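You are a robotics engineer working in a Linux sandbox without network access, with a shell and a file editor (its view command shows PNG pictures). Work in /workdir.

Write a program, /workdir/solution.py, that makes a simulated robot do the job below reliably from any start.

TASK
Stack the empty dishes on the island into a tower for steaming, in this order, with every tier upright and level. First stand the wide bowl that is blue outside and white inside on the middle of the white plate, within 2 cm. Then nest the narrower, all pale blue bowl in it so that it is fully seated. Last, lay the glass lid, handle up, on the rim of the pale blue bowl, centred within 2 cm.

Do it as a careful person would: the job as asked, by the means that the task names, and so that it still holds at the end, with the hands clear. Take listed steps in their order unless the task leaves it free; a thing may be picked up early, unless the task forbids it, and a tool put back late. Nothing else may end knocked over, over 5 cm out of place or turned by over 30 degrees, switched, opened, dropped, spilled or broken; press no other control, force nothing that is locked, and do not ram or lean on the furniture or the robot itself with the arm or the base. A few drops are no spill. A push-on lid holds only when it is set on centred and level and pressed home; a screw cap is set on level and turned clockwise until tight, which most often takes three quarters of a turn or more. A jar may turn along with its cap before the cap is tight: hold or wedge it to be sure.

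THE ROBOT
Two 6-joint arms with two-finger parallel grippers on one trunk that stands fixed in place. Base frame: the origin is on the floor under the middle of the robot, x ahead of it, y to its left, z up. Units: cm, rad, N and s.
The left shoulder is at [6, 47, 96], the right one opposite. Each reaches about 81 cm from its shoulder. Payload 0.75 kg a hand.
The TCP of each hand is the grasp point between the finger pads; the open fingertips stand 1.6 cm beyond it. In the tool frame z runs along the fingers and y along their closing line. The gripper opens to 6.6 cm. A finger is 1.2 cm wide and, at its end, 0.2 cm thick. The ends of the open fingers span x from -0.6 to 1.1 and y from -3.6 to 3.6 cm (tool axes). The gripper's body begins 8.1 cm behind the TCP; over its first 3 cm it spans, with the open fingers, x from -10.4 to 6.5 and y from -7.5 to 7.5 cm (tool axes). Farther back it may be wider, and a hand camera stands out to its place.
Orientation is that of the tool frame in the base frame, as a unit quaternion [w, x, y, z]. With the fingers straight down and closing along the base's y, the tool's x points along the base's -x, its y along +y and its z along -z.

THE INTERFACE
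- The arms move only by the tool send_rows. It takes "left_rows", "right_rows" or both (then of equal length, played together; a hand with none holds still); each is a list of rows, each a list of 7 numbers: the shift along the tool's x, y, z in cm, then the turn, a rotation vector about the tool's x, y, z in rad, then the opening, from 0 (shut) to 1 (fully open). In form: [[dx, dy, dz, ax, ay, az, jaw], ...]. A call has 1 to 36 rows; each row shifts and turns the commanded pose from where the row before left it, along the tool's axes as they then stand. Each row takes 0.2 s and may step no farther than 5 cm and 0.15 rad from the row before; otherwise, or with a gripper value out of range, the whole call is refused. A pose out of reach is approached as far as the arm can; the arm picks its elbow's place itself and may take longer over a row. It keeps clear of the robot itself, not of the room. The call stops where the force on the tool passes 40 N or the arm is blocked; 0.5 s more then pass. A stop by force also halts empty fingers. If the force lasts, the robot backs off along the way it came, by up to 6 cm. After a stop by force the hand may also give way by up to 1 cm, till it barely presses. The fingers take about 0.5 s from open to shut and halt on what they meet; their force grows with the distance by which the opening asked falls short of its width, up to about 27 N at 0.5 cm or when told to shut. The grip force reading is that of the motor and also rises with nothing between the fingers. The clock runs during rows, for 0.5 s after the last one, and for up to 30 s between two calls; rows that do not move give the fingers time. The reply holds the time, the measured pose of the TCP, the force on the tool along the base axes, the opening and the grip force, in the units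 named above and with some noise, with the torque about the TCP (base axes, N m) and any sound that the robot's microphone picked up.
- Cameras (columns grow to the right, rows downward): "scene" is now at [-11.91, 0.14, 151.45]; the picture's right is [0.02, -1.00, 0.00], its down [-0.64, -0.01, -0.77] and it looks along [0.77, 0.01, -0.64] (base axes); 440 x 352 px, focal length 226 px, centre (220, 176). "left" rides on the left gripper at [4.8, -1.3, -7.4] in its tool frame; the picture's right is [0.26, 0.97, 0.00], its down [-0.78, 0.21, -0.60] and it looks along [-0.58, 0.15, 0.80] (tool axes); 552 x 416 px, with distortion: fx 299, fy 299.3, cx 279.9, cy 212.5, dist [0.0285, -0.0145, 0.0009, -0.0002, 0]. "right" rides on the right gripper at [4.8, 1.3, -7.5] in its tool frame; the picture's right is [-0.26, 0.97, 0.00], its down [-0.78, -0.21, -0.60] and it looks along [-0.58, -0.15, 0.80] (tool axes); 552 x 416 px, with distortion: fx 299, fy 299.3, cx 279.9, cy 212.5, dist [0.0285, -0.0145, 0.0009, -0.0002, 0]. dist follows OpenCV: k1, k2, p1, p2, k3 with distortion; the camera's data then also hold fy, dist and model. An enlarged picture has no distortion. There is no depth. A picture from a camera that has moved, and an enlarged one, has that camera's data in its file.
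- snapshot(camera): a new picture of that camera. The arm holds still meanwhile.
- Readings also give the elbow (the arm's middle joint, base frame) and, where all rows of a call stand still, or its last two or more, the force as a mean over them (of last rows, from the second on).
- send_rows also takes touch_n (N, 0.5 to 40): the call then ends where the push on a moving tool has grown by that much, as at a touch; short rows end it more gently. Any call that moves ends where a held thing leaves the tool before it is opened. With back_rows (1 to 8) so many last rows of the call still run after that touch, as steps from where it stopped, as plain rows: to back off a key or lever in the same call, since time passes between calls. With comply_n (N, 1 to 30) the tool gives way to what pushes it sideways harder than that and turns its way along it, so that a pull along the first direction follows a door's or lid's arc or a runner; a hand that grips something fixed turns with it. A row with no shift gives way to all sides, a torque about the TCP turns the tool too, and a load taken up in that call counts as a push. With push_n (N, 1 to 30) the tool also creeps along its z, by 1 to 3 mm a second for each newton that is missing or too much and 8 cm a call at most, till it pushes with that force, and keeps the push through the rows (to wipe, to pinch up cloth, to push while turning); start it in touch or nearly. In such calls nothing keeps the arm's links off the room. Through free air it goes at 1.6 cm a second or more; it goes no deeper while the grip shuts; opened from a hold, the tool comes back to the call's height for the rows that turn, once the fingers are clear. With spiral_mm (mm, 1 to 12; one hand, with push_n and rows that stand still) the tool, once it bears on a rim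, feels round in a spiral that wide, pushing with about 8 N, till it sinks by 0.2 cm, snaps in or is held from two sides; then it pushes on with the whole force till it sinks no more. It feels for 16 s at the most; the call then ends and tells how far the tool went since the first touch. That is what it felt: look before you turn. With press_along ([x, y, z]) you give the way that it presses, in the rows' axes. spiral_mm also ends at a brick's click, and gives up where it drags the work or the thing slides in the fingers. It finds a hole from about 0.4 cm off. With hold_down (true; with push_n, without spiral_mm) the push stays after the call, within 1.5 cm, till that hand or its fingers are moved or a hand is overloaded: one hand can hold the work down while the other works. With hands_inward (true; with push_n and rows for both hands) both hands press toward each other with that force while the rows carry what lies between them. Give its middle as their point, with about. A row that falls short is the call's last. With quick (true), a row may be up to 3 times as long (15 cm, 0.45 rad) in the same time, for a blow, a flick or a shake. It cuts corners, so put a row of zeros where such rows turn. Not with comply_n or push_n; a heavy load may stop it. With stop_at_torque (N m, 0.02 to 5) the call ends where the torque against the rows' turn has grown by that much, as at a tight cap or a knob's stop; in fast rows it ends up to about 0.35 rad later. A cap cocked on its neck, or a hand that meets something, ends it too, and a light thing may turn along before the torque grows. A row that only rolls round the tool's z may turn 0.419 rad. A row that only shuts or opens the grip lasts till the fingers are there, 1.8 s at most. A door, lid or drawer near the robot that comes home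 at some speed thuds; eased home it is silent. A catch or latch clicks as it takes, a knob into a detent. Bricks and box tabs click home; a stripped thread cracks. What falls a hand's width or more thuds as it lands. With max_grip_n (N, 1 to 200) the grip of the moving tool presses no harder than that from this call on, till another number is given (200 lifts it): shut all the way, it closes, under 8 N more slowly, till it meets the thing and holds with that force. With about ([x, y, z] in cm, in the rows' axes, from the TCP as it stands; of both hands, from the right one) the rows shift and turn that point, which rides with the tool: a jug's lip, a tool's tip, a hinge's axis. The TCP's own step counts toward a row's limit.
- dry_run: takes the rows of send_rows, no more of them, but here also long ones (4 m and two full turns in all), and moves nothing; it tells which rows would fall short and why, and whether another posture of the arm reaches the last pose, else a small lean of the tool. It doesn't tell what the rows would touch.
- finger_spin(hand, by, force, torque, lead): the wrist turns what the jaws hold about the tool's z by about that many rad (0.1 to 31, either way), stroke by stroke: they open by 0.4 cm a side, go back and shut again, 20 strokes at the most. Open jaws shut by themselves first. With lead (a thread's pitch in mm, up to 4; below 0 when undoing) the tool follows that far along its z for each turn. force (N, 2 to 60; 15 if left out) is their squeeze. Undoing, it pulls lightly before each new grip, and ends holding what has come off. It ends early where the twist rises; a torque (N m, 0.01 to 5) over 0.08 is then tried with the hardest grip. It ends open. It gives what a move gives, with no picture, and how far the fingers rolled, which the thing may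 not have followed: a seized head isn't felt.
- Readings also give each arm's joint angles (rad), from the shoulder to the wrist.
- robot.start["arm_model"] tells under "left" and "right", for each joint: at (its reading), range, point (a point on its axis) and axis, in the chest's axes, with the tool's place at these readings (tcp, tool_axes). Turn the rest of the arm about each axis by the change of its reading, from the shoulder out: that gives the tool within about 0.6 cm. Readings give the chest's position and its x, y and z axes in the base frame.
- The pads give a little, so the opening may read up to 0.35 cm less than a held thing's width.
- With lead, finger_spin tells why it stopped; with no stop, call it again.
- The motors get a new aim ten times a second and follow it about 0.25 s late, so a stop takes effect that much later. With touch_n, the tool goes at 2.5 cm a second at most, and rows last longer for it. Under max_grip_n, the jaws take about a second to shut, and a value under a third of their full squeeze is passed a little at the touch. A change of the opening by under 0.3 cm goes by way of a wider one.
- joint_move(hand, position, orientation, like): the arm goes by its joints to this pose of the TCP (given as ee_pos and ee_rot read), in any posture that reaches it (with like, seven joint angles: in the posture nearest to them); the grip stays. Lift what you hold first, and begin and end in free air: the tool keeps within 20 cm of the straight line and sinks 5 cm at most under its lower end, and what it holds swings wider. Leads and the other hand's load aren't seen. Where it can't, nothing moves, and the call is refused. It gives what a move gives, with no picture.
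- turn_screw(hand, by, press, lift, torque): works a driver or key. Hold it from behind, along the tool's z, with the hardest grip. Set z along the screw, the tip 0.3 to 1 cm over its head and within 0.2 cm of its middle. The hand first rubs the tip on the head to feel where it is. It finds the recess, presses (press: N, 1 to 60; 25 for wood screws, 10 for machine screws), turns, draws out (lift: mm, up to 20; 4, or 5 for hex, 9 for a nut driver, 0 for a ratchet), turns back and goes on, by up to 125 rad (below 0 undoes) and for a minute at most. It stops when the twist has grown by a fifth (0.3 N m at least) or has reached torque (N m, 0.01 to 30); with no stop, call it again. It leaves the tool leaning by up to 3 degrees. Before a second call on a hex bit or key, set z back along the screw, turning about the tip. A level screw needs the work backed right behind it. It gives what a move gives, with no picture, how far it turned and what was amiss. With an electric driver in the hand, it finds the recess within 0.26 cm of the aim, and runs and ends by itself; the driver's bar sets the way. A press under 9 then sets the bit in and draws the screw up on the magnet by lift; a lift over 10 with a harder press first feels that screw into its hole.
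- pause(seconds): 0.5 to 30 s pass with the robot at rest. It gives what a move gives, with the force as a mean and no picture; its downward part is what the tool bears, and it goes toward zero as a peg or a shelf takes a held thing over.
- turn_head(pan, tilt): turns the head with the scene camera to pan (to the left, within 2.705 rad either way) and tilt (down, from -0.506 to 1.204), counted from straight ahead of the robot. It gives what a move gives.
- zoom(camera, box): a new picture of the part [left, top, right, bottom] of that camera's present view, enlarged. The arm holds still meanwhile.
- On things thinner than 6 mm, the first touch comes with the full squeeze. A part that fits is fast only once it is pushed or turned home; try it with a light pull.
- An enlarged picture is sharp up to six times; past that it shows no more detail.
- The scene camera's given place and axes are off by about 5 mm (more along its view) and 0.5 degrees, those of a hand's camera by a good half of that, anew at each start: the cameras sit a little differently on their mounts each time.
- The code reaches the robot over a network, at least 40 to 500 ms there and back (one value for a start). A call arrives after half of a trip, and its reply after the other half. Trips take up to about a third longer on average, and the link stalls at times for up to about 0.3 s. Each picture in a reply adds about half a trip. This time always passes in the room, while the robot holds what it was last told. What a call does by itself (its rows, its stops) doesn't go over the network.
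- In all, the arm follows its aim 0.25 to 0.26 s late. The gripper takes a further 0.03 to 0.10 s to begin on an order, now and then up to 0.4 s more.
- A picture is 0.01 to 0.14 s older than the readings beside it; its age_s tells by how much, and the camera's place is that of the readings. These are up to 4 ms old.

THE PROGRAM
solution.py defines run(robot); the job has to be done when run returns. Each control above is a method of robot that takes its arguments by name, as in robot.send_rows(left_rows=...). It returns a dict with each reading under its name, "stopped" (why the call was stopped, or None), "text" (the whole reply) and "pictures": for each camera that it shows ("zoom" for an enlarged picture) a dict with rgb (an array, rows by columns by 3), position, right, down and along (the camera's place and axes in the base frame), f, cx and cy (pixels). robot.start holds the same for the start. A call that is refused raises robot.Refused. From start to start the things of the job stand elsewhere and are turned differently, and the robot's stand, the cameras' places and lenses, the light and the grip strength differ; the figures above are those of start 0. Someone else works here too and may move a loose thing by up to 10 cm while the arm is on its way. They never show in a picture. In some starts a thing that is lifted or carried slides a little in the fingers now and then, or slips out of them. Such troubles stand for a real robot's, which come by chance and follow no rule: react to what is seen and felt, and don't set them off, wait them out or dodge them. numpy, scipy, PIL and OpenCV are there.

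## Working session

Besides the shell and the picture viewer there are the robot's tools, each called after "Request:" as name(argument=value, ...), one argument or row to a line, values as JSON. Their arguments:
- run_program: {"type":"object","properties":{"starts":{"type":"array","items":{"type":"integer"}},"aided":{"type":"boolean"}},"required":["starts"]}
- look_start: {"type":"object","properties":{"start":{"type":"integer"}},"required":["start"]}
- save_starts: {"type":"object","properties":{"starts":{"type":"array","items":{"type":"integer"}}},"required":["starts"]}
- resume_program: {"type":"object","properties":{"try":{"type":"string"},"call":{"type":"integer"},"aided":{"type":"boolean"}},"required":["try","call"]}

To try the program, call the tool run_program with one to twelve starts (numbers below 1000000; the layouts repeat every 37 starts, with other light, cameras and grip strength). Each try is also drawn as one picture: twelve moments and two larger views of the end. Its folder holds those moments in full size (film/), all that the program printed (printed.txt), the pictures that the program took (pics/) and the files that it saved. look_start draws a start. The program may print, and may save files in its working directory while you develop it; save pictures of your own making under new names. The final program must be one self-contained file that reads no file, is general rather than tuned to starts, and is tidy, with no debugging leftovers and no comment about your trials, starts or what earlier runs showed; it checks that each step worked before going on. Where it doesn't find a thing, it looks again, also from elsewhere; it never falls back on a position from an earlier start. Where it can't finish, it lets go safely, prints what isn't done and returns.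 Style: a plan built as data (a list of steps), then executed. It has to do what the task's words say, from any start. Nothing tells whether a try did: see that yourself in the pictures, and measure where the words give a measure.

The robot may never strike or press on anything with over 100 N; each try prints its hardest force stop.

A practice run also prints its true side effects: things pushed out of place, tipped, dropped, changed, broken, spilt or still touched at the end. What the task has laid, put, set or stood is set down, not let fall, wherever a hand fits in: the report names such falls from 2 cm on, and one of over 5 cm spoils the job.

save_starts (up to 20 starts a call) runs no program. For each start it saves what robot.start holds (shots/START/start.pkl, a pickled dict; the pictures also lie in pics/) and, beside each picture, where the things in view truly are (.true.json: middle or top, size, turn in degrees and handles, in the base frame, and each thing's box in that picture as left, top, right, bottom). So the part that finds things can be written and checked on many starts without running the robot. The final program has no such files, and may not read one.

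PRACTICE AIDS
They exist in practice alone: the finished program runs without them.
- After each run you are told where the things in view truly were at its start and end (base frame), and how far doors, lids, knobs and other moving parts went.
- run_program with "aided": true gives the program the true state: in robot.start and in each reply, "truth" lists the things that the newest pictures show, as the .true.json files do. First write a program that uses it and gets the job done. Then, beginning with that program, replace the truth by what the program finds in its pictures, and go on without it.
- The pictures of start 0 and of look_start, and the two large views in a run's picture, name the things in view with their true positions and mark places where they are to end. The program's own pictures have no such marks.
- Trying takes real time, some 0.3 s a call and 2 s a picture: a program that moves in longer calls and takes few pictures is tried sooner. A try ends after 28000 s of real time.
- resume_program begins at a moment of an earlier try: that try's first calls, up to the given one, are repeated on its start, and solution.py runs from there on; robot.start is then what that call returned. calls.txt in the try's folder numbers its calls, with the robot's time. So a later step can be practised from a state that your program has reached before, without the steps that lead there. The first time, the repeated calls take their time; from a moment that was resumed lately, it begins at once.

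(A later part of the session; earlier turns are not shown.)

```bash
cd /workdir; cat dev/p1_geom.py dev/p2_dishes.py dev/p5_fit.py
```

```text
"""Stacks plate, wide bowl, pale bowl and glass lid into a tower for steaming.

Lengths are in cm and angles in rad, in the robot's base frame unless a name says otherwise.
"""
from dataclasses import dataclass
from functools import cached_property

import cv2
import numpy as np
from scipy.spatial.transform import Rotation

UP = np.array([0.0, 0.0, 1.0])
COUNTER_Z = 91.4


# ---------------------------------------------------------------------------- geometry

def unit(v):
    return v / np.maximum(np.linalg.norm(v, axis=-1, keepdims=True), 1e-9)


def flat(v):
    return v * np.array([1.0, 1.0, 0.0])


def gap(a, b):
    """Horizontal distance."""
    return np.linalg.norm(flat(a - b), axis=-1)


def heading(azimuth, elevation=0.0):
    azimuth, elevation = np.broadcast_arrays(azimuth, elevation)
    return np.stack([np.cos(azimuth) * np.cos(elevation), np.sin(azimuth) * np.cos(elevation), np.sin(elevation)], -1)


def azimuth_of(v):
    return np.arctan2(v[..., 1], v[..., 0])


def circle(radius, height, count=120):
    return radius * heading(np.linspace(0, 2 * np.pi, count, endpoint=False)) + height * UP


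def turn(vector):
    return Rotation.from_rotvec(vector).as_matrix()


def turn_vector(matrix):
    return Rotation.from_matrix(matrix).as_rotvec()


def axes_from(y, z):
    return np.stack([np.cross(y, z), y, z], -1)


def wrapped(angle):
    return (angle + np.pi) % (2 * np.pi) - np.pi


@dataclass
class Pose:
    """Place and axes of a hand's TCP, a camera or the middle of a dish's foot. Either may be a batch."""
    p: np.ndarray
    R: np.ndarray

    def __matmul__(self, other):
        return Pose(self.p + (self.R @ other.p[..., None])[..., 0], self.R @ other.R)

    def __getitem__(self, index):
        return Pose(self.p[index], self.R[index])

    def inverse(self):
        return Pose(-self.R.T @ self.p, self.R.T)

    def shifted(self, by):
        return Pose(self.p + by, self.R)

    def spun(self, yaw):
        """The same pose turned about its own z."""
        return Pose(self.p, self.R @ turn(np.multiply.outer(yaw, UP)))

    def points(self, local):
        return self.p[..., None, :] + local @ np.swapaxes(self.R, -1, -2)

    def above(self, height):
        """The point so far along its z."""
        return self.p + height * self.R[..., 2]

    def toward(self, other, share):
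        """The pose at a share of the straight way to another pose."""
        share = np.asarray(share)[..., None]
        return Pose(self.p + share * (other.p - self.p), turn(share * turn_vector(other.R @ self.R.T)) @ self.R)

    def levelled(self):
        """The same pose with its z turned upright the shortest way."""
        about = np.cross(self.R[:, 2], UP)
        return Pose(self.p, turn(about / np.sinc(self.tilt / np.pi)) @ self.R)

    @property
    def tilt(self):
        return np.arccos(np.clip(self.R[2, 2], -1, 1))


def upright(foot):
    return Pose(np.asarray(foot, float), np.eye(3))


def camera_pose(picture):
    axes = np.transpose([picture["right"], picture["down"], picture["along"]])
    return Pose(np.array(picture["position"], float), Rotation.from_matrix(axes).as_matrix())


# ---------------------------------------------------------------------------- the dishes

@dataclass(frozen=True)
class Patch:
    """A patch of a dish's surface, with the range of its colour as compared with the counter's stone."""
    radius: float              # toward the camera; away from it if negative
    height: float
    brightness: tuple = (0.0, 9.0)
    blueness: tuple = (-1.0, 1.0)
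    roughness: float = 0.04


@dataclass(frozen=True)
class Dish:
    """A round dish. Its shape is given in pairs of radius and height above the foot."""
    name: str
    shells: tuple              # outlines of its opaque, convex parts, each from the bottom up
    rings: tuple               # circles that show as edges
    bulk: tuple                # cylinders that hold it, the widest first
    patches: tuple
    seat: float = 0.0          # height at which the next tier's foot rests in or on it
    pinch: tuple = ()          # middle of the stretch of wall, or of the knob, that is gripped
    bite: float = 0.0          # how far below that the fingertips go on a wall
    flare: float = 0.0         # slant of the gripped wall
    width: tuple = ()          # least and greatest opening of fingers that hold it
    wide_open: float = 6.6     # opening of the fingers as they come
    loose: float = 6.6         # opening of the fingers as they leave

    @property
    def radius(self):
        return self.bulk[0][0]

    @property
    def height(self):
        return self.bulk[-1][1]


PLATE = Dish("white plate",
             shells=(((5.5, 0.0), (9.99, 1.81), (9.95, 1.95)),), rings=(), bulk=((10.0, 2.0),),
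             patches=(Patch(6.5, 1.0, (0.6, 9.0), (-0.15, 0.12)), Patch(-3.0, 0.6, (0.6, 9.0), (-0.15, 0.12))),
             seat=0.6)
WIDE = Dish("wide blue and white bowl",
            shells=(((3.45, 0.05), (4.99, 1.67), (5.99, 2.76), (6.8, 4.04), (7.22, 5.32), (7.38, 6.77)),),
            rings=((7.35, 6.78), (3.46, 0.93)), bulk=((7.5, 6.8),),
            patches=(Patch(-6.5, 4.6, (0.5, 9.0), (-0.25, 0.15)), Patch(7.2, 5.3, blueness=(0.2, 1.0), roughness=0.1)),
            seat=0.85, pinch=(7.0, 5.25), bite=1.6, flare=0.3, width=(0.35, 2.2), wide_open=5.4, loose=3.2)
PALE = Dish("pale blue bowl",
            shells=(((3.48, 0.0), (3.79, 0.63), (4.4, 2.25), (5.22, 4.97), (5.95, 8.2)),),
            rings=((5.97, 8.19), (5.74, 8.35), (3.41, 0.85)), bulk=((6.0, 8.3),),
            patches=(Patch(-5.0, 5.0, (0.35, 9.0), (0.02, 0.45)), Patch(5.3, 5.5, blueness=(-0.1, 0.4))),
            seat=8.35, pinch=(5.45, 6.7), bite=1.6, flare=0.24, width=(0.2, 1.6), wide_open=5.4, loose=2.0)
LID = Dish("glass lid",
           shells=(((8.1, 0.0), (9.0, 0.79), (9.0, 0.95), (8.1, 1.48)), ((1.16, 3.2), (0.85, 4.3)),
                   ((1.58, 4.47), (1.94, 4.85), (2.01, 5.46), (1.69, 5.8))),
           rings=((8.21, 1.4), (8.05, 0.01)), bulk=((9.0, 1.6), (6.0, 3.0), (2.0, 5.8)),
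           patches=(Patch(0.8, 5.8, (0.0, 0.85), roughness=0.2), Patch(5.0, 2.5, (0.35, 9.0), roughness=0.5)),
           pinch=(0.0, 5.1), width=(1.4, 4.6))
DISHES = (PLATE, WIDE, PALE, LID)


# ---------------------------------------------------------------------------- fitting a dish to a picture

class View:
    """A picture without distortion, with the pose of its camera."""

    def __init__(self, picture, camera):
        self.eye, self.axes = camera.p, camera.R.T
        self.f, self.centre = picture["f"], np.array([picture["cx"], picture["cy"]])
        self.rgb = picture["rgb"].astype(np.float32)
        self.size = np.array(self.rgb.shape[1::-1])

    def depth(self, points):
        return (points - self.eye) @ self.axes[2]

    def pixels(self, points):
        local = (points - self.eye) @ self.axes.T
        return self.centre + self.f * local[..., :2] / np.maximum(local[..., 2:], 1e-3)

    def holds(self, points):
        pixels = self.pixels(points)
        return ((pixels > 2) & (pixels < self.size - 3)).all(-1) & (self.depth(points) > 1.5)

    @cached_property
    def gradients(self):
        return gradient_squares(self.rgb)

    @cached_property
    def stone(self):
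        """Colour of the counter's speckled stone, the grainiest part of the picture."""
        grain = graininess(self.rgb)
        return np.median(self.rgb[grain >= np.percentile(grain, 75)], axis=0) + 1.0


def graininess(rgb):
    grey = rgb.mean(2)
    return cv2.medianBlur(np.minimum(8 * np.abs(grey - cv2.blur(grey, (5, 5))), 255).astype(np.uint8), 15)


def gradient_squares(rgb):
    """Squares and product (xx, xy, yy) of a picture's colour gradient."""
    smooth = cv2.GaussianBlur(rgb, (0, 0), 0.8)
    gx, gy = (cv2.Sobel(smooth, cv2.CV_32F, *order, scale=1 / 8) for order in ((1, 0), (0, 1)))
    return np.dstack([(gx * gx).mean(2), (gx * gy).mean(2), (gy * gy).mean(2)])


def sample(image, pixels):
    grid = pixels.reshape(len(pixels), -1, 2).astype(np.float32)
    values = cv2.remap(image, grid, None, cv2.INTER_LINEAR)
    return values.reshape(pixels.shape[:-1] + image.shape[2:])


def hidden(points, eye, middles, radii):
    """Which points the balls hide from an eye."""
    rays = points - eye
    lengths = np.linalg.norm(rays, axis=-1)
    along = (middles - eye) @ np.swapaxes(rays / lengths[..., None], -1, -2)
    beside = ((middles - eye) ** 2).sum(-1)[..., None] - along ** 2
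    return ((beside < radii[:, None] ** 2) & (along > 0) & (along < lengths[..., None, :] + radii[:, None])).any(-2)


def walled_off(points, eye, shells, pose):
    """Which points the shells of a dish at a pose hide from an eye."""
    rays = points[:, None] + np.arange(0.4, 30, 0.2)[:, None] * unit(eye - points)[:, None]
    local = (rays - pose.p) @ pose.R
    radius, height = np.hypot(local[..., 0], local[..., 1]), local[..., 2]
    walled = np.zeros(len(points), bool)
    for shell in shells:
        radii, heights = np.transpose(shell)
        inside = radius < np.interp(height, heights, radii, left=0)
        walled |= (np.diff(inside) & (height[:, 1:] < heights[-1] + 0.1)).any(1)
    return walled


def edges(view, dish, pose, spacing=5.0):
    """Points of a dish that should show as edges, and the edges' directions in the picture."""
    loops = [(pose.points(circle(*ring)), [shell for shell in dish.shells if shell[-1][1] > ring[1] + 0.3])
             for ring in dish.rings]
    for number, shell in enumerate(dish.shells):
        body = pose.points(np.vstack([circle(*level) for level in shell]))
        hull = cv2.convexHull(view.pixels(body).astype(np.float32), returnPoints=False)[:, 0]
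        loops.append((body[hull], dish.shells[number + 1:]))
    points, directions = [], []
    for loop, covers in loops:
        loop = np.vstack([loop, loop[:1]])
        pixels = np.clip(view.pixels(loop), -view.size, 2 * view.size)
        run = np.r_[0, np.linalg.norm(np.diff(pixels, axis=0), axis=1).cumsum()]
        at = np.arange(0, run[-1], spacing)[:, None] + [-2, 0, 2]
        spots = np.stack([np.interp(at, run, axis, period=run[-1] or 1) for axis in loop.T], -1)
        spots = spots[view.holds(spots[:, 1]) & ~walled_off(spots[:, 1], view.eye, covers, pose)]
        points.append(spots[:, 1])
        directions.append(unit(view.pixels(spots[:, 2]) - view.pixels(spots[:, 0])))
    return np.vstack(points), np.vstack(directions)


def edge_profiles(view, pixels, along, across, reach):
    """How much the picture looks like an edge running `along`, and how steep it is, out to `reach` pixels across."""
    offsets = np.arange(-reach, reach + 1.0)[:, None, None] * across[:, None, None]
    xx, xy, yy = np.moveaxis(sample(view.gradients, pixels[:, None, None] + offsets
                                    + np.arange(-6, 7, 1.5)[:, None] * along[:, None, None]), -1, 0)
    nx, ny = across.T[:, :, None, None]
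    steep = np.maximum(nx * nx * xx + 2 * nx * ny * xy + ny * ny * yy, 0)
    straight = (steep - 3 * (xx + yy - steep)) / (xx + yy + 2.0)
    return np.maximum(straight, -0.5).mean(-1), np.sqrt(steep).mean(-1)


def edge_peaks(straight, steep):
    """Likely edges in the profiles: the profile's number, the offset in pixels and a weight."""
    before, here, after = steep[:, :-2], steep[:, 1:-1], steep[:, 2:]
    row, column = np.nonzero((here > before) & (here >= after) & (straight[:, 1:-1] > 0.2))
    before, here, after = before[row, column], here[row, column], after[row, column]
    offset = column + 1 - steep.shape[1] // 2 + 0.5 * (before - after) / (before - 2 * here + after)
    return row, offset, straight[row, column + 1]


@dataclass
class Fit:
    pose: Pose
    support: float             # share of the edges in view that the picture bears out
    count: int                 # number of edge points in view


def fit_dish(view, dish, guess, spread, pivot=None, balls=None, others=()):
    """The pose of a dish that best explains the edges in a view.

    `spread` tells how far it may be from the guess: shifted in x, y, z and tilted about x, y round `pivot`.
    `balls` (an arm) and `others` (pairs of dish and pose) hide parts of it.
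    """
    pivot = guess.p if pivot is None else pivot
    spread = np.array(spread, float) + 1e-4
    rng = np.random.default_rng(0)
    state = np.zeros(5)

    def posed(state):
        shift, tilt = np.split(state * spread, [3])
        R = turn([*tilt, 0.0])
        return Pose(pivot + shift + R @ (guess.p - pivot), R @ guess.R)

    for narrowing in (2.5, 1.0, 0.4, 0.0, 0.0):
        pose = posed(state)
        points, along = edges(view, dish, pose)
        seen = np.ones(len(points), bool)
        if balls is not None and len(points):
            seen &= ~hidden(points, view.eye, *balls)
        for other, other_pose in others:
            seen &= ~walled_off(points, view.eye, other.shells, other_pose)
        if seen.sum() < 15:
            return Fit(guess, 0.0, 0)
        points, along = points[seen], along[seen]
        across, pixels = along[:, ::-1] * [1, -1], view.pixels(points)
        local = pose.inverse().points(points)
        slopes = np.stack([((view.pixels(posed(state + 0.01 * d).points(local)) - pixels) * across).sum(1) / 0.01
                           for d in np.eye(5)], 1)
        reach = int(np.clip(narrowing * np.percentile(np.linalg.norm(slopes, axis=1), 80), 5, 90))
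        row, offset, weight = edge_peaks(*edge_profiles(view, pixels, along, across, reach))
        if len(row) < 15:
            return Fit(guess, 0.0, len(points))
        slack = 1.0 + reach / 25

        def agreement(steps):
            """For each step of the state and each peak, how well the peak fits."""
            return weight * np.exp(-0.5 * ((steps @ slopes[row].T - offset) / slack) ** 2)

        steps = np.zeros((1, 5))
        if narrowing:
            picks = rng.choice(len(row), (1500, 2 + (spread > 0.01).sum() // 2), p=weight / weight.sum())
            A = slopes[row[picks]]
            wanted = np.swapaxes(A, 1, 2) @ offset[picks][..., None] - 4 * state[:, None]
            steps = np.vstack([steps, np.linalg.solve(np.swapaxes(A, 1, 2) @ A + 4 * np.eye(5), wanted)[..., 0]])
        for keep in (20, 20, 20, 20, 1, 1):
            best = np.maximum.reduceat(agreement(steps), np.flatnonzero(np.diff(row, prepend=-1)), axis=1)
            steps = steps[np.argsort(1.5 * ((state + steps) ** 2).sum(1) - best.sum(1))[:keep]]
            A = np.swapaxes(agreement(steps)[..., None] * slopes[row], 1, 2) / (3 * slack ** 2)
            steps = np.linalg.solve(A @ slopes[row] + np.eye(5), (A @ offset - state)[..., None])[..., 0]
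        state = state + steps[0]
    borne_out = np.unique(row[(np.abs(slopes[row] @ steps[0] - offset) < 2.0) & (weight > 0.4)])
    return Fit(posed(state), len(borne_out) / len(points), len(points))


def looks_like(view, dish, pose):
    """Whether a view shows the colours of a dish at a pose."""
    arc = heading(azimuth_of(view.eye - pose.p) + np.linspace(-0.7, 0.7, 25))
    for patch in dish.patches:
        points = pose.above(patch.height) + patch.radius * arc
        points = points[view.holds(points)]
        if len(points) < 10:
            return False
        red, green, blue = (sample(view.rgb, view.pixels(points)) / view.stone).T
        brightness = (red + green + blue) / 3
        if not (patch.brightness[0] < np.median(brightness) < patch.brightness[1]
                and patch.blueness[0] < np.median((blue - red) / (blue + red + 0.02)) < patch.blueness[1]
                and np.median(np.abs(np.diff(brightness))) < patch.roughness * np.median(brightness)):
            return False
    return True
```

```bash
cd /workdir; cat dev/p6_search.py dev/p3_arm.py
```

```text
# ---------------------------------------------------------------------------- searching the counter

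CELL = 0.25


class CounterMap:
    """The counter as seen from above, put together from views that share one eye."""

    def __init__(self, views):
        self.views, self.eye = views, views[0].eye
        x, y = np.mgrid[10:100:CELL, -75:75:CELL]
        self.grid = np.dstack([x, y, np.full_like(x, COUNTER_Z)])
        self.rgb = np.zeros(self.grid.shape, np.float32)
        for view in views:
            held = view.holds(self.grid)
            self.rgb[held] = (160 * sample(view.rgb, view.pixels(self.grid)) / view.stone)[held]

    def candidates(self, dish):
        """Poses on the counter at which a ring like the dish's rim and its colours show, the clearest first."""
        radius, height = max(dish.shells[0])
        scale = (self.eye[2] - COUNTER_Z) / (self.eye[2] - COUNTER_Z - height)
        xx, xy, yy = np.moveaxis(gradient_squares(self.rgb), -1, 0)
        v, u = np.mgrid[-52:53, -52:53]
        twice = 2 * np.arctan2(v, u)
        score = -1.0
        for stretch in (0.97, 1.0, 1.03):
            band = np.exp(-0.3 * (np.hypot(u, v) - radius * scale * stretch / CELL) ** 2)
            score = np.maximum(score, sum(cv2.filter2D(part / (xx + yy + 6.0), -1, band * wave / band.sum())
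                                          for part, wave in ((xx - yy, np.cos(twice)), (2 * xy, np.sin(twice)))))
        peaks = (score == cv2.dilate(score, np.ones((13, 13)))) & (score > 0.15)
        spots = self.grid[peaks][np.argsort(-score[peaks])[:25]]
        poses = [upright(flat(self.eye + (spot - self.eye) / scale) + COUNTER_Z * UP) for spot in spots]
        return [pose for pose in poses if any(looks_like(view, dish, pose) for view in self.views)]

    def free_spots(self, radius):
        """Places, 2 cm apart, with bare stone all round them out to a radius."""
        grain = graininess(self.rgb)
        colour = cv2.blur(self.rgb, (11, 11))
        stone = ((grain > 0.3 * np.percentile(grain, 90)) & (colour.mean(2) > 70)
                 & (np.ptp(colour, axis=2) < 0.25 * colour.mean(2)))
        room = cv2.distanceTransform(np.pad(stone, 1).astype(np.uint8), cv2.DIST_L2, 5)[1:-1, 1:-1] * CELL
        return self.grid[::8, ::8][room[::8, ::8] > radius]


class HeadCamera:
    """The scene camera, which enlarges what it is asked to look at."""

    def __init__(self, robot):
        self.robot = robot
        self.picture = robot.start["pictures"]["scene"]
        self.shift = np.zeros(3)

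    def view_of(self, picture):
        return View(picture, camera_pose(picture).shifted(self.shift))

    @property
    def eye(self):
        return self.shift + self.picture["position"]

    def face(self, point):
        way = point - self.eye
        self.robot.turn_head(pan=float(azimuth_of(way)), tilt=float(min(np.arctan2(-way[2], gap(way, 0)), 1.2)))
        self.picture = self.robot.snapshot(camera="scene")["pictures"]["scene"]

    def look(self, point, half_width=16.0):
        """An enlarged view round a point; the head turns if that lies at the picture's edge."""
        if not self.view_of(self.picture).holds(point + circle(10.0, 0.0, 8)).all():
            self.face(point)
        whole = self.view_of(self.picture)
        half = whole.size * np.clip(half_width * whole.f / whole.depth(point) / whole.size[0], 1 / 12, 1 / 2)
        middle = np.clip(whole.pixels(point), half, whole.size - half)
        reply = self.robot.zoom(camera="scene", box=np.r_[middle - half, middle + half].tolist())
        return self.view_of(reply["pictures"]["zoom"])

    def map(self, y=0.0):
        return CounterMap([self.look(np.array([50.0, y + side, COUNTER_Z + 3]), 40.0) for side in (24, -24)])


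# ---------------------------------------------------------------------------- the arms

FULL_OPENING = 6.6
CRUISE_Z = COUNTER_Z + 18.0    # an empty hand travels above this height
EASY_REACH = 55.5              # with the wrist farther from the shoulder, friction may read as a stopping force

# Standard deviations of the six joint zeros and the shoulder's place, and of a dish's place and tilt seen from the hand.
FIRST_DOUBT = np.r_[np.radians([1.0, 0.5, 0.5, 2.0, 1.2, 2.5]), 0.7, 0.7, 0.5]
DRIFT = np.r_[np.radians([0.1, 0.2, 0.2, 0.3, 0.3, 0.3]), 0.3, 0.3, 0.2]
SIGHT_NOISE = np.array([0.15, 0.15, 0.15, 0.014, 0.014])


def play(q):
    """How far each joint trails its command; the shoulder trails more the farther out the arm is."""
    outreach = (np.cos(q[1]) + np.cos(q[1] + q[2])) / 2
    return np.radians([0.15, 0.65 + 0.65 * outreach ** 2, 0.45, 0.24, 0.3, 0.2])


def hand_balls(opening):
    """The gripper as balls (x, y, z, radius) in the tool frame."""
    balls = [(0, 0, -12.5, 3.8), (0, 0, -16, 3.8), (0, 0, -20, 4.0), (-7.8, 0, -10.8, 3.2), (-4.5, 0, -12.5, 2.2),
             (5.3, 0, -8.2, 2.0)]
    for side in (-1, 1):
        balls += [(0, side * 2.2, -10, 3.0), (0, side * 5.6, -9.8, 2.4)]
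        balls += [(0.2, side * (opening / 2 + 0.75 * r), z, r)
                  for z, r in ((1.0, 0.6), (0.0, 0.7), (-1.3, 1.0), (-3.0, 1.4), (-5.0, 1.9), (-7.0, 2.2))]
    return np.array(balls, float)


class Arm:
    """One arm: its kinematics, and moves that make up for the play and the zero errors of its joints."""

    def __init__(self, robot, side):
        self.robot, self.side = robot, side
        self.reading = robot.start
        model = robot.start["arm_model"][side]
        shoulder, elbow, wrist = (np.array(model["point"][i]) for i in (1, 3, 5))
        self.shoulder = shoulder + robot.start["chest position"]
        self.upper, self.fore = np.linalg.norm(elbow - shoulder), np.linalg.norm(wrist - elbow)
        self.hand = np.linalg.norm(model["tcp"] - wrist)

        tcp = Pose(np.array(robot.start[side + "_ee_pos"], float),
                   Rotation.from_quat(np.roll(robot.start[side + "_ee_rot"], -1)).as_matrix())
        self.camera = tcp.inverse() @ camera_pose(robot.start["pictures"][side])
        self.zero = self.joints(tcp) - self.motor_angles
        self.bias = np.zeros(6)
        self.doubt = np.diag(FIRST_DOUBT ** 2)
        self.lead = np.zeros(6)
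        self.opening = FULL_OPENING
        self.home = self.forward(np.array([0.15 * np.sign(shoulder[1]), 1.75, -1.35, 0.0, 1.6, 0.0]))

    @property
    def motor_angles(self):
        mirror = -np.sign(self.shoulder[1])
        return np.delete(self.reading[self.side + "_joint angles"], 2) * [mirror, -1, -1, mirror, 1, mirror]

    @property
    def angles(self):
        return self.motor_angles + self.zero + self.bias

    @property
    def pose(self):
        return self.forward(self.angles)

    @property
    def width(self):
        return self.reading[self.side + "_width"]

    def wrist(self, pose):
        """Place of the wrist for a TCP pose, from the shoulder."""
        return pose.p - self.hand * pose.R[..., 2] - self.shoulder

    def forward(self, q):
        """TCP pose for joints (azimuth, upper arm's elevation, elbow bend, roll, pitch, roll)."""
        fore = heading(q[..., 0], q[..., 1] + q[..., 2])
        R = axes_from(heading(q[..., 0] + np.pi / 2), fore) @ Rotation.from_euler("ZYZ", q[..., 3:]).as_matrix()
        elbow = self.shoulder + self.upper * heading(q[..., 0], q[..., 1])
        return Pose(elbow + self.fore * fore + self.hand * R[..., 2], R)

    def joints(self, pose):
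        """The elbow-up joints for a TCP pose; one out of reach gives a straight arm."""
        w = self.wrist(pose)
        azimuth = azimuth_of(w)
        cos_bend = ((w ** 2).sum(-1) - self.upper ** 2 - self.fore ** 2) / (2 * self.upper * self.fore)
        bend = -np.arccos(np.clip(cos_bend, -1, 1))
        rise = (np.arctan2(w[..., 2], gap(w, 0))
                - np.arctan2(self.fore * np.sin(bend), self.upper + self.fore * np.cos(bend)))
        W = np.swapaxes(axes_from(heading(azimuth + np.pi / 2), heading(azimuth, rise + bend)), -1, -2) @ pose.R
        return np.stack([azimuth, rise, bend, np.arctan2(W[..., 1, 2], W[..., 0, 2]),
                         np.arccos(np.clip(W[..., 2, 2], -1, 1)), np.arctan2(W[..., 2, 1], -W[..., 2, 0])], -1)

    def strain(self, pose, least_bend=0.2):
        """How awkward a TCP pose is; infinite where the arm cannot take it."""
        _, rise, bend, roll, pitch, spin = np.moveaxis(np.abs(self.joints(pose)), -1, 0)
        fits = ((bend > least_bend) & (bend < 2.6) & (rise < 2.6)
                & (roll < 2.2) & (pitch > 0.15) & (pitch < 2.1) & (spin < 2.8))
        cost = 8 * np.maximum(0.75 - bend, 0) ** 2 + 2 * np.maximum(0.45 - pitch, 0) + 0.1 * roll + 0.05 * spin
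        return np.where(fits, cost, np.inf)

    def balls(self, pose, opening):
        """Middles and radii of the balls that make up the gripper and the forearm."""
        hand = hand_balls(opening)
        q = self.joints(pose)
        fore = heading(q[..., 0], q[..., 1] + q[..., 2])[..., None, :]
        forearm = (self.shoulder + self.wrist(pose))[..., None, :] - np.arange(4.0, self.fore, 4.0)[:, None] * fore
        return (np.concatenate([pose.points(hand[:, :3]), forearm], -2),
                np.concatenate([hand[:, 3], np.full(forearm.shape[-2], 3.6)]))

    def lowest(self, pose):
        """Height of the gripper's lowest point."""
        hand = hand_balls(FULL_OPENING)
        return (pose.points(hand[:, :3])[..., 2] - hand[:, 3]).min(-1)

    def raised(self, pose, by):
        """A TCP pose shifted upward by a vector, and drawn in so that a nearly straight arm stretches no more."""
        reach = np.maximum(np.linalg.norm(self.wrist(pose), axis=-1) + 0.1, EASY_REACH)
        wrist = self.wrist(pose) + by
        excess = gap(wrist, 0) - np.sqrt(np.maximum(reach ** 2 - wrist[..., 2] ** 2, 0))
        return pose.shifted(by - np.maximum(excess, 0)[..., None] * unit(flat(wrist)))

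    def view(self):
        picture = self.robot.zoom(camera=self.side, box=[0, 0, *self.robot.start["pictures"][self.side]["rgb"].shape[1::-1]])
        return View(picture["pictures"]["zoom"], self.pose @ self.camera)

    def calibrate(self, seen, known, height):
        """Corrects the joints' zeros and the shoulder's place, so that a dish `seen` from the hand is where it is `known`."""
        in_tool = self.pose.inverse() @ seen

        def miss(change):
            dish = self.forward(self.angles + change[:6]).shifted(change[6:]) @ in_tool
            return np.r_[dish.above(height) - known.above(height), (dish.R - known.R)[:2, 2]]

        slopes = np.transpose([miss(1e-4 * d) - miss(np.zeros(9)) for d in np.eye(9)]) / 1e-4
        doubt = self.doubt + np.diag(DRIFT ** 2)
        gain = doubt @ slopes.T @ np.linalg.inv(slopes @ doubt @ slopes.T + np.diag(SIGHT_NOISE ** 2))
        change = -gain @ miss(np.zeros(9))
        self.bias, self.shoulder = self.bias + change[:6], self.shoulder + change[6:]
        self.doubt = doubt - gain @ slopes @ doubt

    def send(self, rows):
        """Plays rows of shift and turn; False if the robot stopped them."""
        rows = [[*map(float, row), self.opening / FULL_OPENING] for row in rows]
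        for first in range(0, len(rows), 36):
            self.reading = self.robot.send_rows(**{self.side + "_rows": rows[first:first + 36]})
            if self.reading["stopped"]:
                self.lead = np.zeros(6)
                return False
        return True

    def follow(self, path, pressing):
        """Runs through joint positions, each joint commanded ahead by its play in the way it goes."""
        aims = [path[0] + self.lead]
        for last, q in zip(path, path[1:]):
            self.lead = np.clip(self.lead + 10 * (q - last), -play(q), play(q))
            aims.append(q + self.lead)
        poses = self.forward(np.array(aims) - self.bias)
        rows = []
        for i in range(1, len(aims)):
            step = poses[i - 1].inverse() @ poses[i]
            count = int(max(np.linalg.norm(step.p) / 4.5, np.linalg.norm(turn_vector(step.R)) / 0.14)) + 1
            rows += [np.r_[step.p, turn_vector(step.R)] / count] * count
        if not self.send(rows):
            return False
        if pressing:
            self.lead = aims[-1] - self.angles
        return True

    def path(self, start, goal, step, straight):
        """Joint positions between two TCP poses, about `step` apart."""
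        length = max(np.linalg.norm(goal.p - start.p), 30 * np.linalg.norm(turn_vector(goal.R @ start.R.T)))
        shares = np.linspace(0, 1, int(length / 12) + 2 if straight else 2)
        knots = self.joints(start.toward(goal, shares))
        count = int(max(length, 20 * np.abs(np.diff(knots, axis=0)).sum(0).max()) / step) + 1
        return np.stack([np.interp(np.linspace(0, 1, count + 1), shares, joint) for joint in knots.T], 1)

    def move(self, goal, step=1.5, straight=True, pressing=False):
        """Moves the TCP to a pose, taking up the move again after a stop. False if it does not get there."""
        return any(self.follow(self.path(self.pose, goal, step, straight), pressing) for _ in range(6))

    def reach(self, goal, step=1.5, within=0.2):
        """Moves straight to a pose and corrects what is missing."""
        for _ in range(4):
            if not self.move(goal, step) or np.linalg.norm(self.pose.p - goal.p) < within:
                break
        return np.linalg.norm(self.pose.p - goal.p) < 1.5

    def travel(self, goal):
        """Takes the empty hand to a pose, up and over all that stands on the counter."""
        for extra in (1.0, 4.0, 8.0, 12.0):
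            out, over = (self.raised(pose, max(CRUISE_Z + extra - self.lowest(pose), 0) * UP)
                         for pose in (self.pose, goal))
            if self.lowest(self.forward(self.path(out, over, 3.5, False))).min() > CRUISE_Z:
                break
        return ((self.lowest(self.pose) > CRUISE_Z + extra - 1 or self.move(out, 2.0))
                and self.move(over, 3.5, straight=False) and self.reach(goal, 2.0, within=1.0))

    def open_to(self, opening):
        self.opening = opening
        return self.send(np.zeros((3, 6)))
```

```bash
cd /workdir; cat dev/p4_plan.py; cat dev/t_plan.py; cat dev/xspy.py
```

```text
# ---------------------------------------------------------------------------- choosing grips and ways

YAWS = np.radians(np.arange(-180, 180, 10.0))
STANDOFF = 5.5                 # how far above its grip the hand waits
HEADROOM = 2.8                 # how high a carried dish passes over others


def grip_pose(dish, lean, flip):
    """TCP pose in the dish's frame: on the wall below the rim or on the knob, leaning about the closing line."""
    radius, height = dish.pinch
    fingers = np.cos(lean) * heading(0.0, -dish.flare - np.pi / 2) + np.sin(lean) * np.array([0.0, 1.0, 0.0])
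    beyond = dish.bite / np.cos(lean) - 1.6 if dish.bite else 0.0
    return Pose([radius, 0.0, height] + beyond * fingers, axes_from(flip * heading(0.0, -dish.flare), fingers))


def way_out(dish, pose):
    """Direction along the gripped wall in which the fingers leave a dish at a pose."""
    return pose.R @ heading(0.0, np.pi / 2 - dish.flare)


def clearance(middles, radii, others):
    """Least distance of balls from the counter and from the dishes that stand in `others`."""
    room = middles[..., 2] - COUNTER_Z
    for dish, pose in others.items():
        for radius, height in dish.bulk:
            beside, above = gap(middles, pose.p) - radius, middles[..., 2] - pose.p[2] - height
            room = np.minimum(room, np.hypot(np.maximum(beside, 0), np.maximum(above, 0)))
    return (room - radii).min(-1)


def body_clearance(arm, pose, opening, others):
    """Clearance of the gripper and the forearm, but for the fingers' ends."""
    middles, radii = arm.balls(pose, opening)
    return clearance(middles[..., radii > 1.2, :], radii[radii > 1.2], others)


def station_cost(arm, dish, grip, poses, opening, others, eye, sight, least_bend=0.4):
    """Cost of holding a dish by a grip at each of some poses; `sight` weighs how much the arm hides it from the eye."""
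    tcp = poses @ grip
    room = body_clearance(arm, tcp, opening, others)
    rim = poses.p + circle(*dish.bulk[0], 36)
    cost = (0.7 * arm.strain(tcp, least_bend) + 0.3 * arm.strain(arm.raised(tcp, 10 * UP)) + 0.3 * np.maximum(3.0 - room, 0)
            + sight * hidden(rim, eye, *arm.balls(tcp, opening)).mean(-1))
    return np.where(room > 0.7, cost, np.inf)


def carry_height(dish, start, end, others):
    """Height of the foot at which a dish passes over all that stands along its way."""
    way = np.linspace(start, end, 30)
    tops = [pose.p[2] + height for other, pose in others.items() for radius, height in other.bulk
            if gap(way, pose.p).min() < radius + dish.radius + 3.5]
    return max(tops + [start[2], end[2]]) + HEADROOM


@dataclass
class Carry:
    """A way to take a dish from one pose to another with one arm."""
    cost: float
    arm: Arm
    grip: Pose
    start: Pose
    end: Pose
    height: float

    def passable(self, others):
        a, b = (self.arm.raised(pose @ self.grip, (self.height - pose.p[2]) * UP) for pose in (self.start, self.end))
        way = a.toward(b, np.linspace(0, 1, 16))
        return (np.isfinite(self.arm.strain(way)).all() and np.abs(np.diff(self.arm.joints(way), axis=0)).max() < 0.5
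                and body_clearance(self.arm, way, 2.0, others).min() > 2.0)


def plan_carry(arms, dish, start, end, others, eye):
    """The easiest Carry between two poses of a dish, whatever their yaw, or None."""
    height = carry_height(dish, start.p, end.p, others)
    most, sag, flips = (70, 0.5, (1,)) if dish is LID else (60, 2.0, (1, -1))
    options = []
    for arm in arms:
        for lean in np.radians(np.arange(-most, most + 1, 5)):
            for flip in flips:
                grip = grip_pose(dish, lean, flip)
                taking = station_cost(arm, dish, grip, start.spun(YAWS), dish.wide_open, others, eye, 1.0)
                putting = station_cost(arm, dish, grip, end.spun(YAWS), dish.loose, others, eye, 2.0)
                total = taking[:, None] + putting + 0.15 * np.abs(wrapped(YAWS[:, None] - YAWS)) + sag * lean ** 2
                i, j = np.unravel_index(total.argmin(), total.shape)
                options += [Carry(total[i, j] + 0.1 * extra, arm, grip, start.spun(YAWS[i]), end.spun(YAWS[j]), height + extra)
                            for extra in (0.0, 3.0) if np.isfinite(total[i, j])]
    return next((carry for carry in sorted(options, key=lambda c: c.cost) if carry.passable(others)), None)


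def look_pose(arm, middle, R, distance):
    """TCP pose with the axes R that puts a point, at a distance from the hand's camera, into the free part of its picture."""
    return Pose(middle - R @ (arm.camera.p + distance * arm.camera.R @ unit(np.array([0.0, -0.2, 1.0]))), R)


def outward_axes(arm, point):
    """Tool axes with the fingers down and a little away from the shoulder, toward a point."""
    azimuth = azimuth_of(point - arm.shoulder)
    return axes_from(heading(azimuth + np.pi / 2), heading(azimuth, 0.45 - np.pi / 2))


def plan_looks(arm, dish, tcp, where):
    """TCP poses from which the hand's camera sees the whole dish, those most like the pose `tcp` first."""
    middle, rim = where[dish].above(dish.height / 2), where[dish].points(circle(*dish.bulk[0], 24))
    options = []
    for share in np.linspace(0, 1, 6):
        R = tcp.toward(Pose(tcp.p, outward_axes(arm, middle)), share).R
        for distance in (23.0, 27.0, 32.0, 38.0):
            pose = look_pose(arm, middle, R, distance)
            eye = (pose @ arm.camera).p
            steepness = unit(eye - middle)[2]
            covered = sum(walled_off(rim, eye, other.shells, where[other]).mean() for other in where if other is not dish)
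            cost = (arm.strain(pose, 0.5) + share + 0.04 * distance + 3 * covered
                    + 6 * max(0.42 - steepness, 0) + 2 * max(steepness - 0.8, 0))
            if np.isfinite(cost) and clearance(*arm.balls(pose, FULL_OPENING), where) > 3.5:
                options.append((cost, pose))
    return [pose for _, pose in sorted(options, key=lambda option: option[0])]
from vlib import *
for s in range(37):
    T={}
    for c in ['scene','left','right']:
        for t in json.load(open(f'../shots/{s}/pics/000_{c}.true.json'))['things']: T[t['name']]=t
    rb=types.SimpleNamespace(start=pickle.load(open(f'../shots/{s}/start.pkl','rb')))
    k=Kitchen(rb); k.where={d:upright([*T[n]['centre'][:2],COUNTER_Z]) for d,n in TRUE.items()}
    o=[];t0=time.time()
    for d,base in TIERS:
        end=k.resting(d,k.where[base].p); c=k.plan(d,k.where[d],end)
        if c: o.append('%s %.1f lean%3.0f b%.2f>%.2f h%.0f L%d'%(c.arm.side[0],c.cost,np.degrees(np.arcsin(c.grip.R[1,2])),-c.arm.joints(c.start@c.grip)[2],-c.arm.joints(c.end@c.grip)[2],c.height,len(plan_looks(c.arm,d,c.start@c.grip,k.where))))
        else: o.append('NONE')
        k.where[d]=end
    print(s,' | '.join(o),'%.1f'%(time.time()-t0))


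import pickle, sys, traceback
np.set_printoptions(precision=2, suppress=True, linewidth=200)
TRUE = {PLATE:'side plate', WIDE:'cereal bowl', PALE:'pale blue serving bowl', LID:'saucepan lid'}
K4 = {d:n[:4] for d,n in TRUE.items()}
class Spy:
    def __init__(s, robot):
        s.robot=robot; s.start=robot.start; s.Refused=robot.Refused; s.T={}; s.log=[]; s.last=robot.start; s.n=0; s.tag=''; s.out=open('log.txt','w'); s.stops=0; s.note(robot.start)
    def note(s, r):
        for t in r.get('truth') or []:
            if 'centre' in t: s.T[t['name']] = t
        if 'left_ee_pos' in r: s.last = r
        if r.get('stopped'): s.say('  STOP', s.tag, r['stopped'][:30] if 'force' in r['stopped'] else r['stopped'])
        elif 'left_ee_pos' in r and s.n:
            extra=[l for l in r['text'].split('\n') if not l.startswith(('t:','left_','right_','chest','head pan','left joints allow','right joints allow','stops so far','truth'))]
            if extra: s.say('TEXT', extra)
        for cam, pic in r.get('pictures', {}).items():
            pic=dict(pic); pic['rgb']=cv2.imencode('.png', pic['rgb'])[1]
            s.log.append(dict(tag=s.tag, cam=cam, n=s.n, pic=pic, T=dict(s.T), r={k:v for k,v in s.last.items() if k not in ('pictures','text','truth','arm_model')}))
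        return r
    def say(s, *a): print(s.n, '%.0fs'%s.last['t'], *a, file=s.out, flush=True)
    def __getattr__(s, name):
        def call(**kw):
            s.n += 1
            return s.note(getattr(s.robot, name)(**kw))
        return call
    def mid(s, d): return np.array(s.T[TRUE[d]]['centre'], float) if TRUE[d] in s.T else np.full(3,np.nan)
    def foot(s, d): return s.mid(d) - d.height/2*UP
    def tilt(s, d): return s.T.get(TRUE[d],{}).get('tilt')
    def tell(s): return ' '.join(f"{K4[d]}{s.foot(d)}t{s.tilt(d)}" for d in DISHES)
SPY=None
def wrap(cls, name, after, before=None):
    f=getattr(cls,name)
    def g(self,*a,**k):
        if before: before(self,*a)
        r=f(self,*a,**k); after(self,r,*a); return r
    setattr(cls,name,g)
def _fit(k,r,view,d,guess,spread,*a):
    SPY.log[-1].setdefault('fits',[]).append((K4[d],r.pose.p,r.pose.R,r.support,r.count,view.eye,view.axes))
    SPY.fits.append('%s%.2f/%d'%(K4[d][0].upper() if d is not LID else 'L',r.support,r.count))
wrap(Kitchen,'fit',_fit)
def fits():
    o=' '.join(SPY.fits); SPY.fits=[]; return o
def stepinfo(name):
    def before(t,*a): SPY.tag=name+'_'+K4[t.dish]
    def after(t,r,*a):
        b=SPY; d=t.dish; ex=''
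        if name=='align': ex='%s cost %.1f lean %.0f bend %.2f>%.2f bias %s'%(t.arm.side,t.carry.cost,np.degrees(np.arcsin(t.grip.R[1,2])),-t.arm.joints(t.carry.start@t.grip)[2],-t.arm.joints(t.carry.end@t.grip)[2],np.degrees(t.arm.bias).round(1))
        elif name=='take': ex='w %.2f moved %s t%s'%(t.arm.width,b.foot(d)-b.at,b.tilt(d))
        else: ex='w %.2f true-seat %s t%s est %s t%.0f'%(t.arm.width,b.foot(d)-(b.foot(t.base)+t.base.seat*UP if t.base else t.seat),b.tilt(d),t.where[d].above(d.height/2)-d.height/2*UP-t.seat,np.degrees(t.where[d].tilt))
        if name=='align': b.at=b.foot(d)
        if name=='lift': ex+=' sag %.0f'%np.degrees(np.arccos(np.clip(t.grip.R[2]@t.carry.grip.R[2],-1,1)))
        b.say(' ',name.ljust(8),K4[d],ex,'|',fits())
    wrap(Transfer,name,after,before)
for n in ('align','take','lift','bring','press','set_down','put_back','let_go'): stepinfo(n)
wrap(Kitchen,'take_stock',lambda k,r: SPY.say('STOCK',' '.join('%s%s t%.0f/%s'%(K4[d],(p.p-SPY.foot(d) if SPY.T else p.p).round(1),np.degrees(p.tilt),SPY.tilt(d)) for d,p in k.where.items()),'|',fits()),lambda k: setattr(SPY,'tag','stock'))
wrap(Kitchen,'plan_aside',lambda k,r,*a: SPY.say('ASIDE',r[0] and r[0].end.p,r[1]))
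_run=run
def print(*a,file=None,**k):
    import builtins
    if file: builtins.print(*a,file=file,**k)
    else: SPY.say('>>',*a,'|',fits(),SPY.tell() if 'Done' not in a[0] else '')
def run(robot):
    global SPY
    SPY=Spy(robot); SPY.fits=[]
    try: _run(SPY); SPY.say('END',SPY.tell())
    except Exception: SPY.say('CRASH',traceback.format_exc()); raise
    finally: pickle.dump(SPY.log, open('log.pkl','wb'))
```

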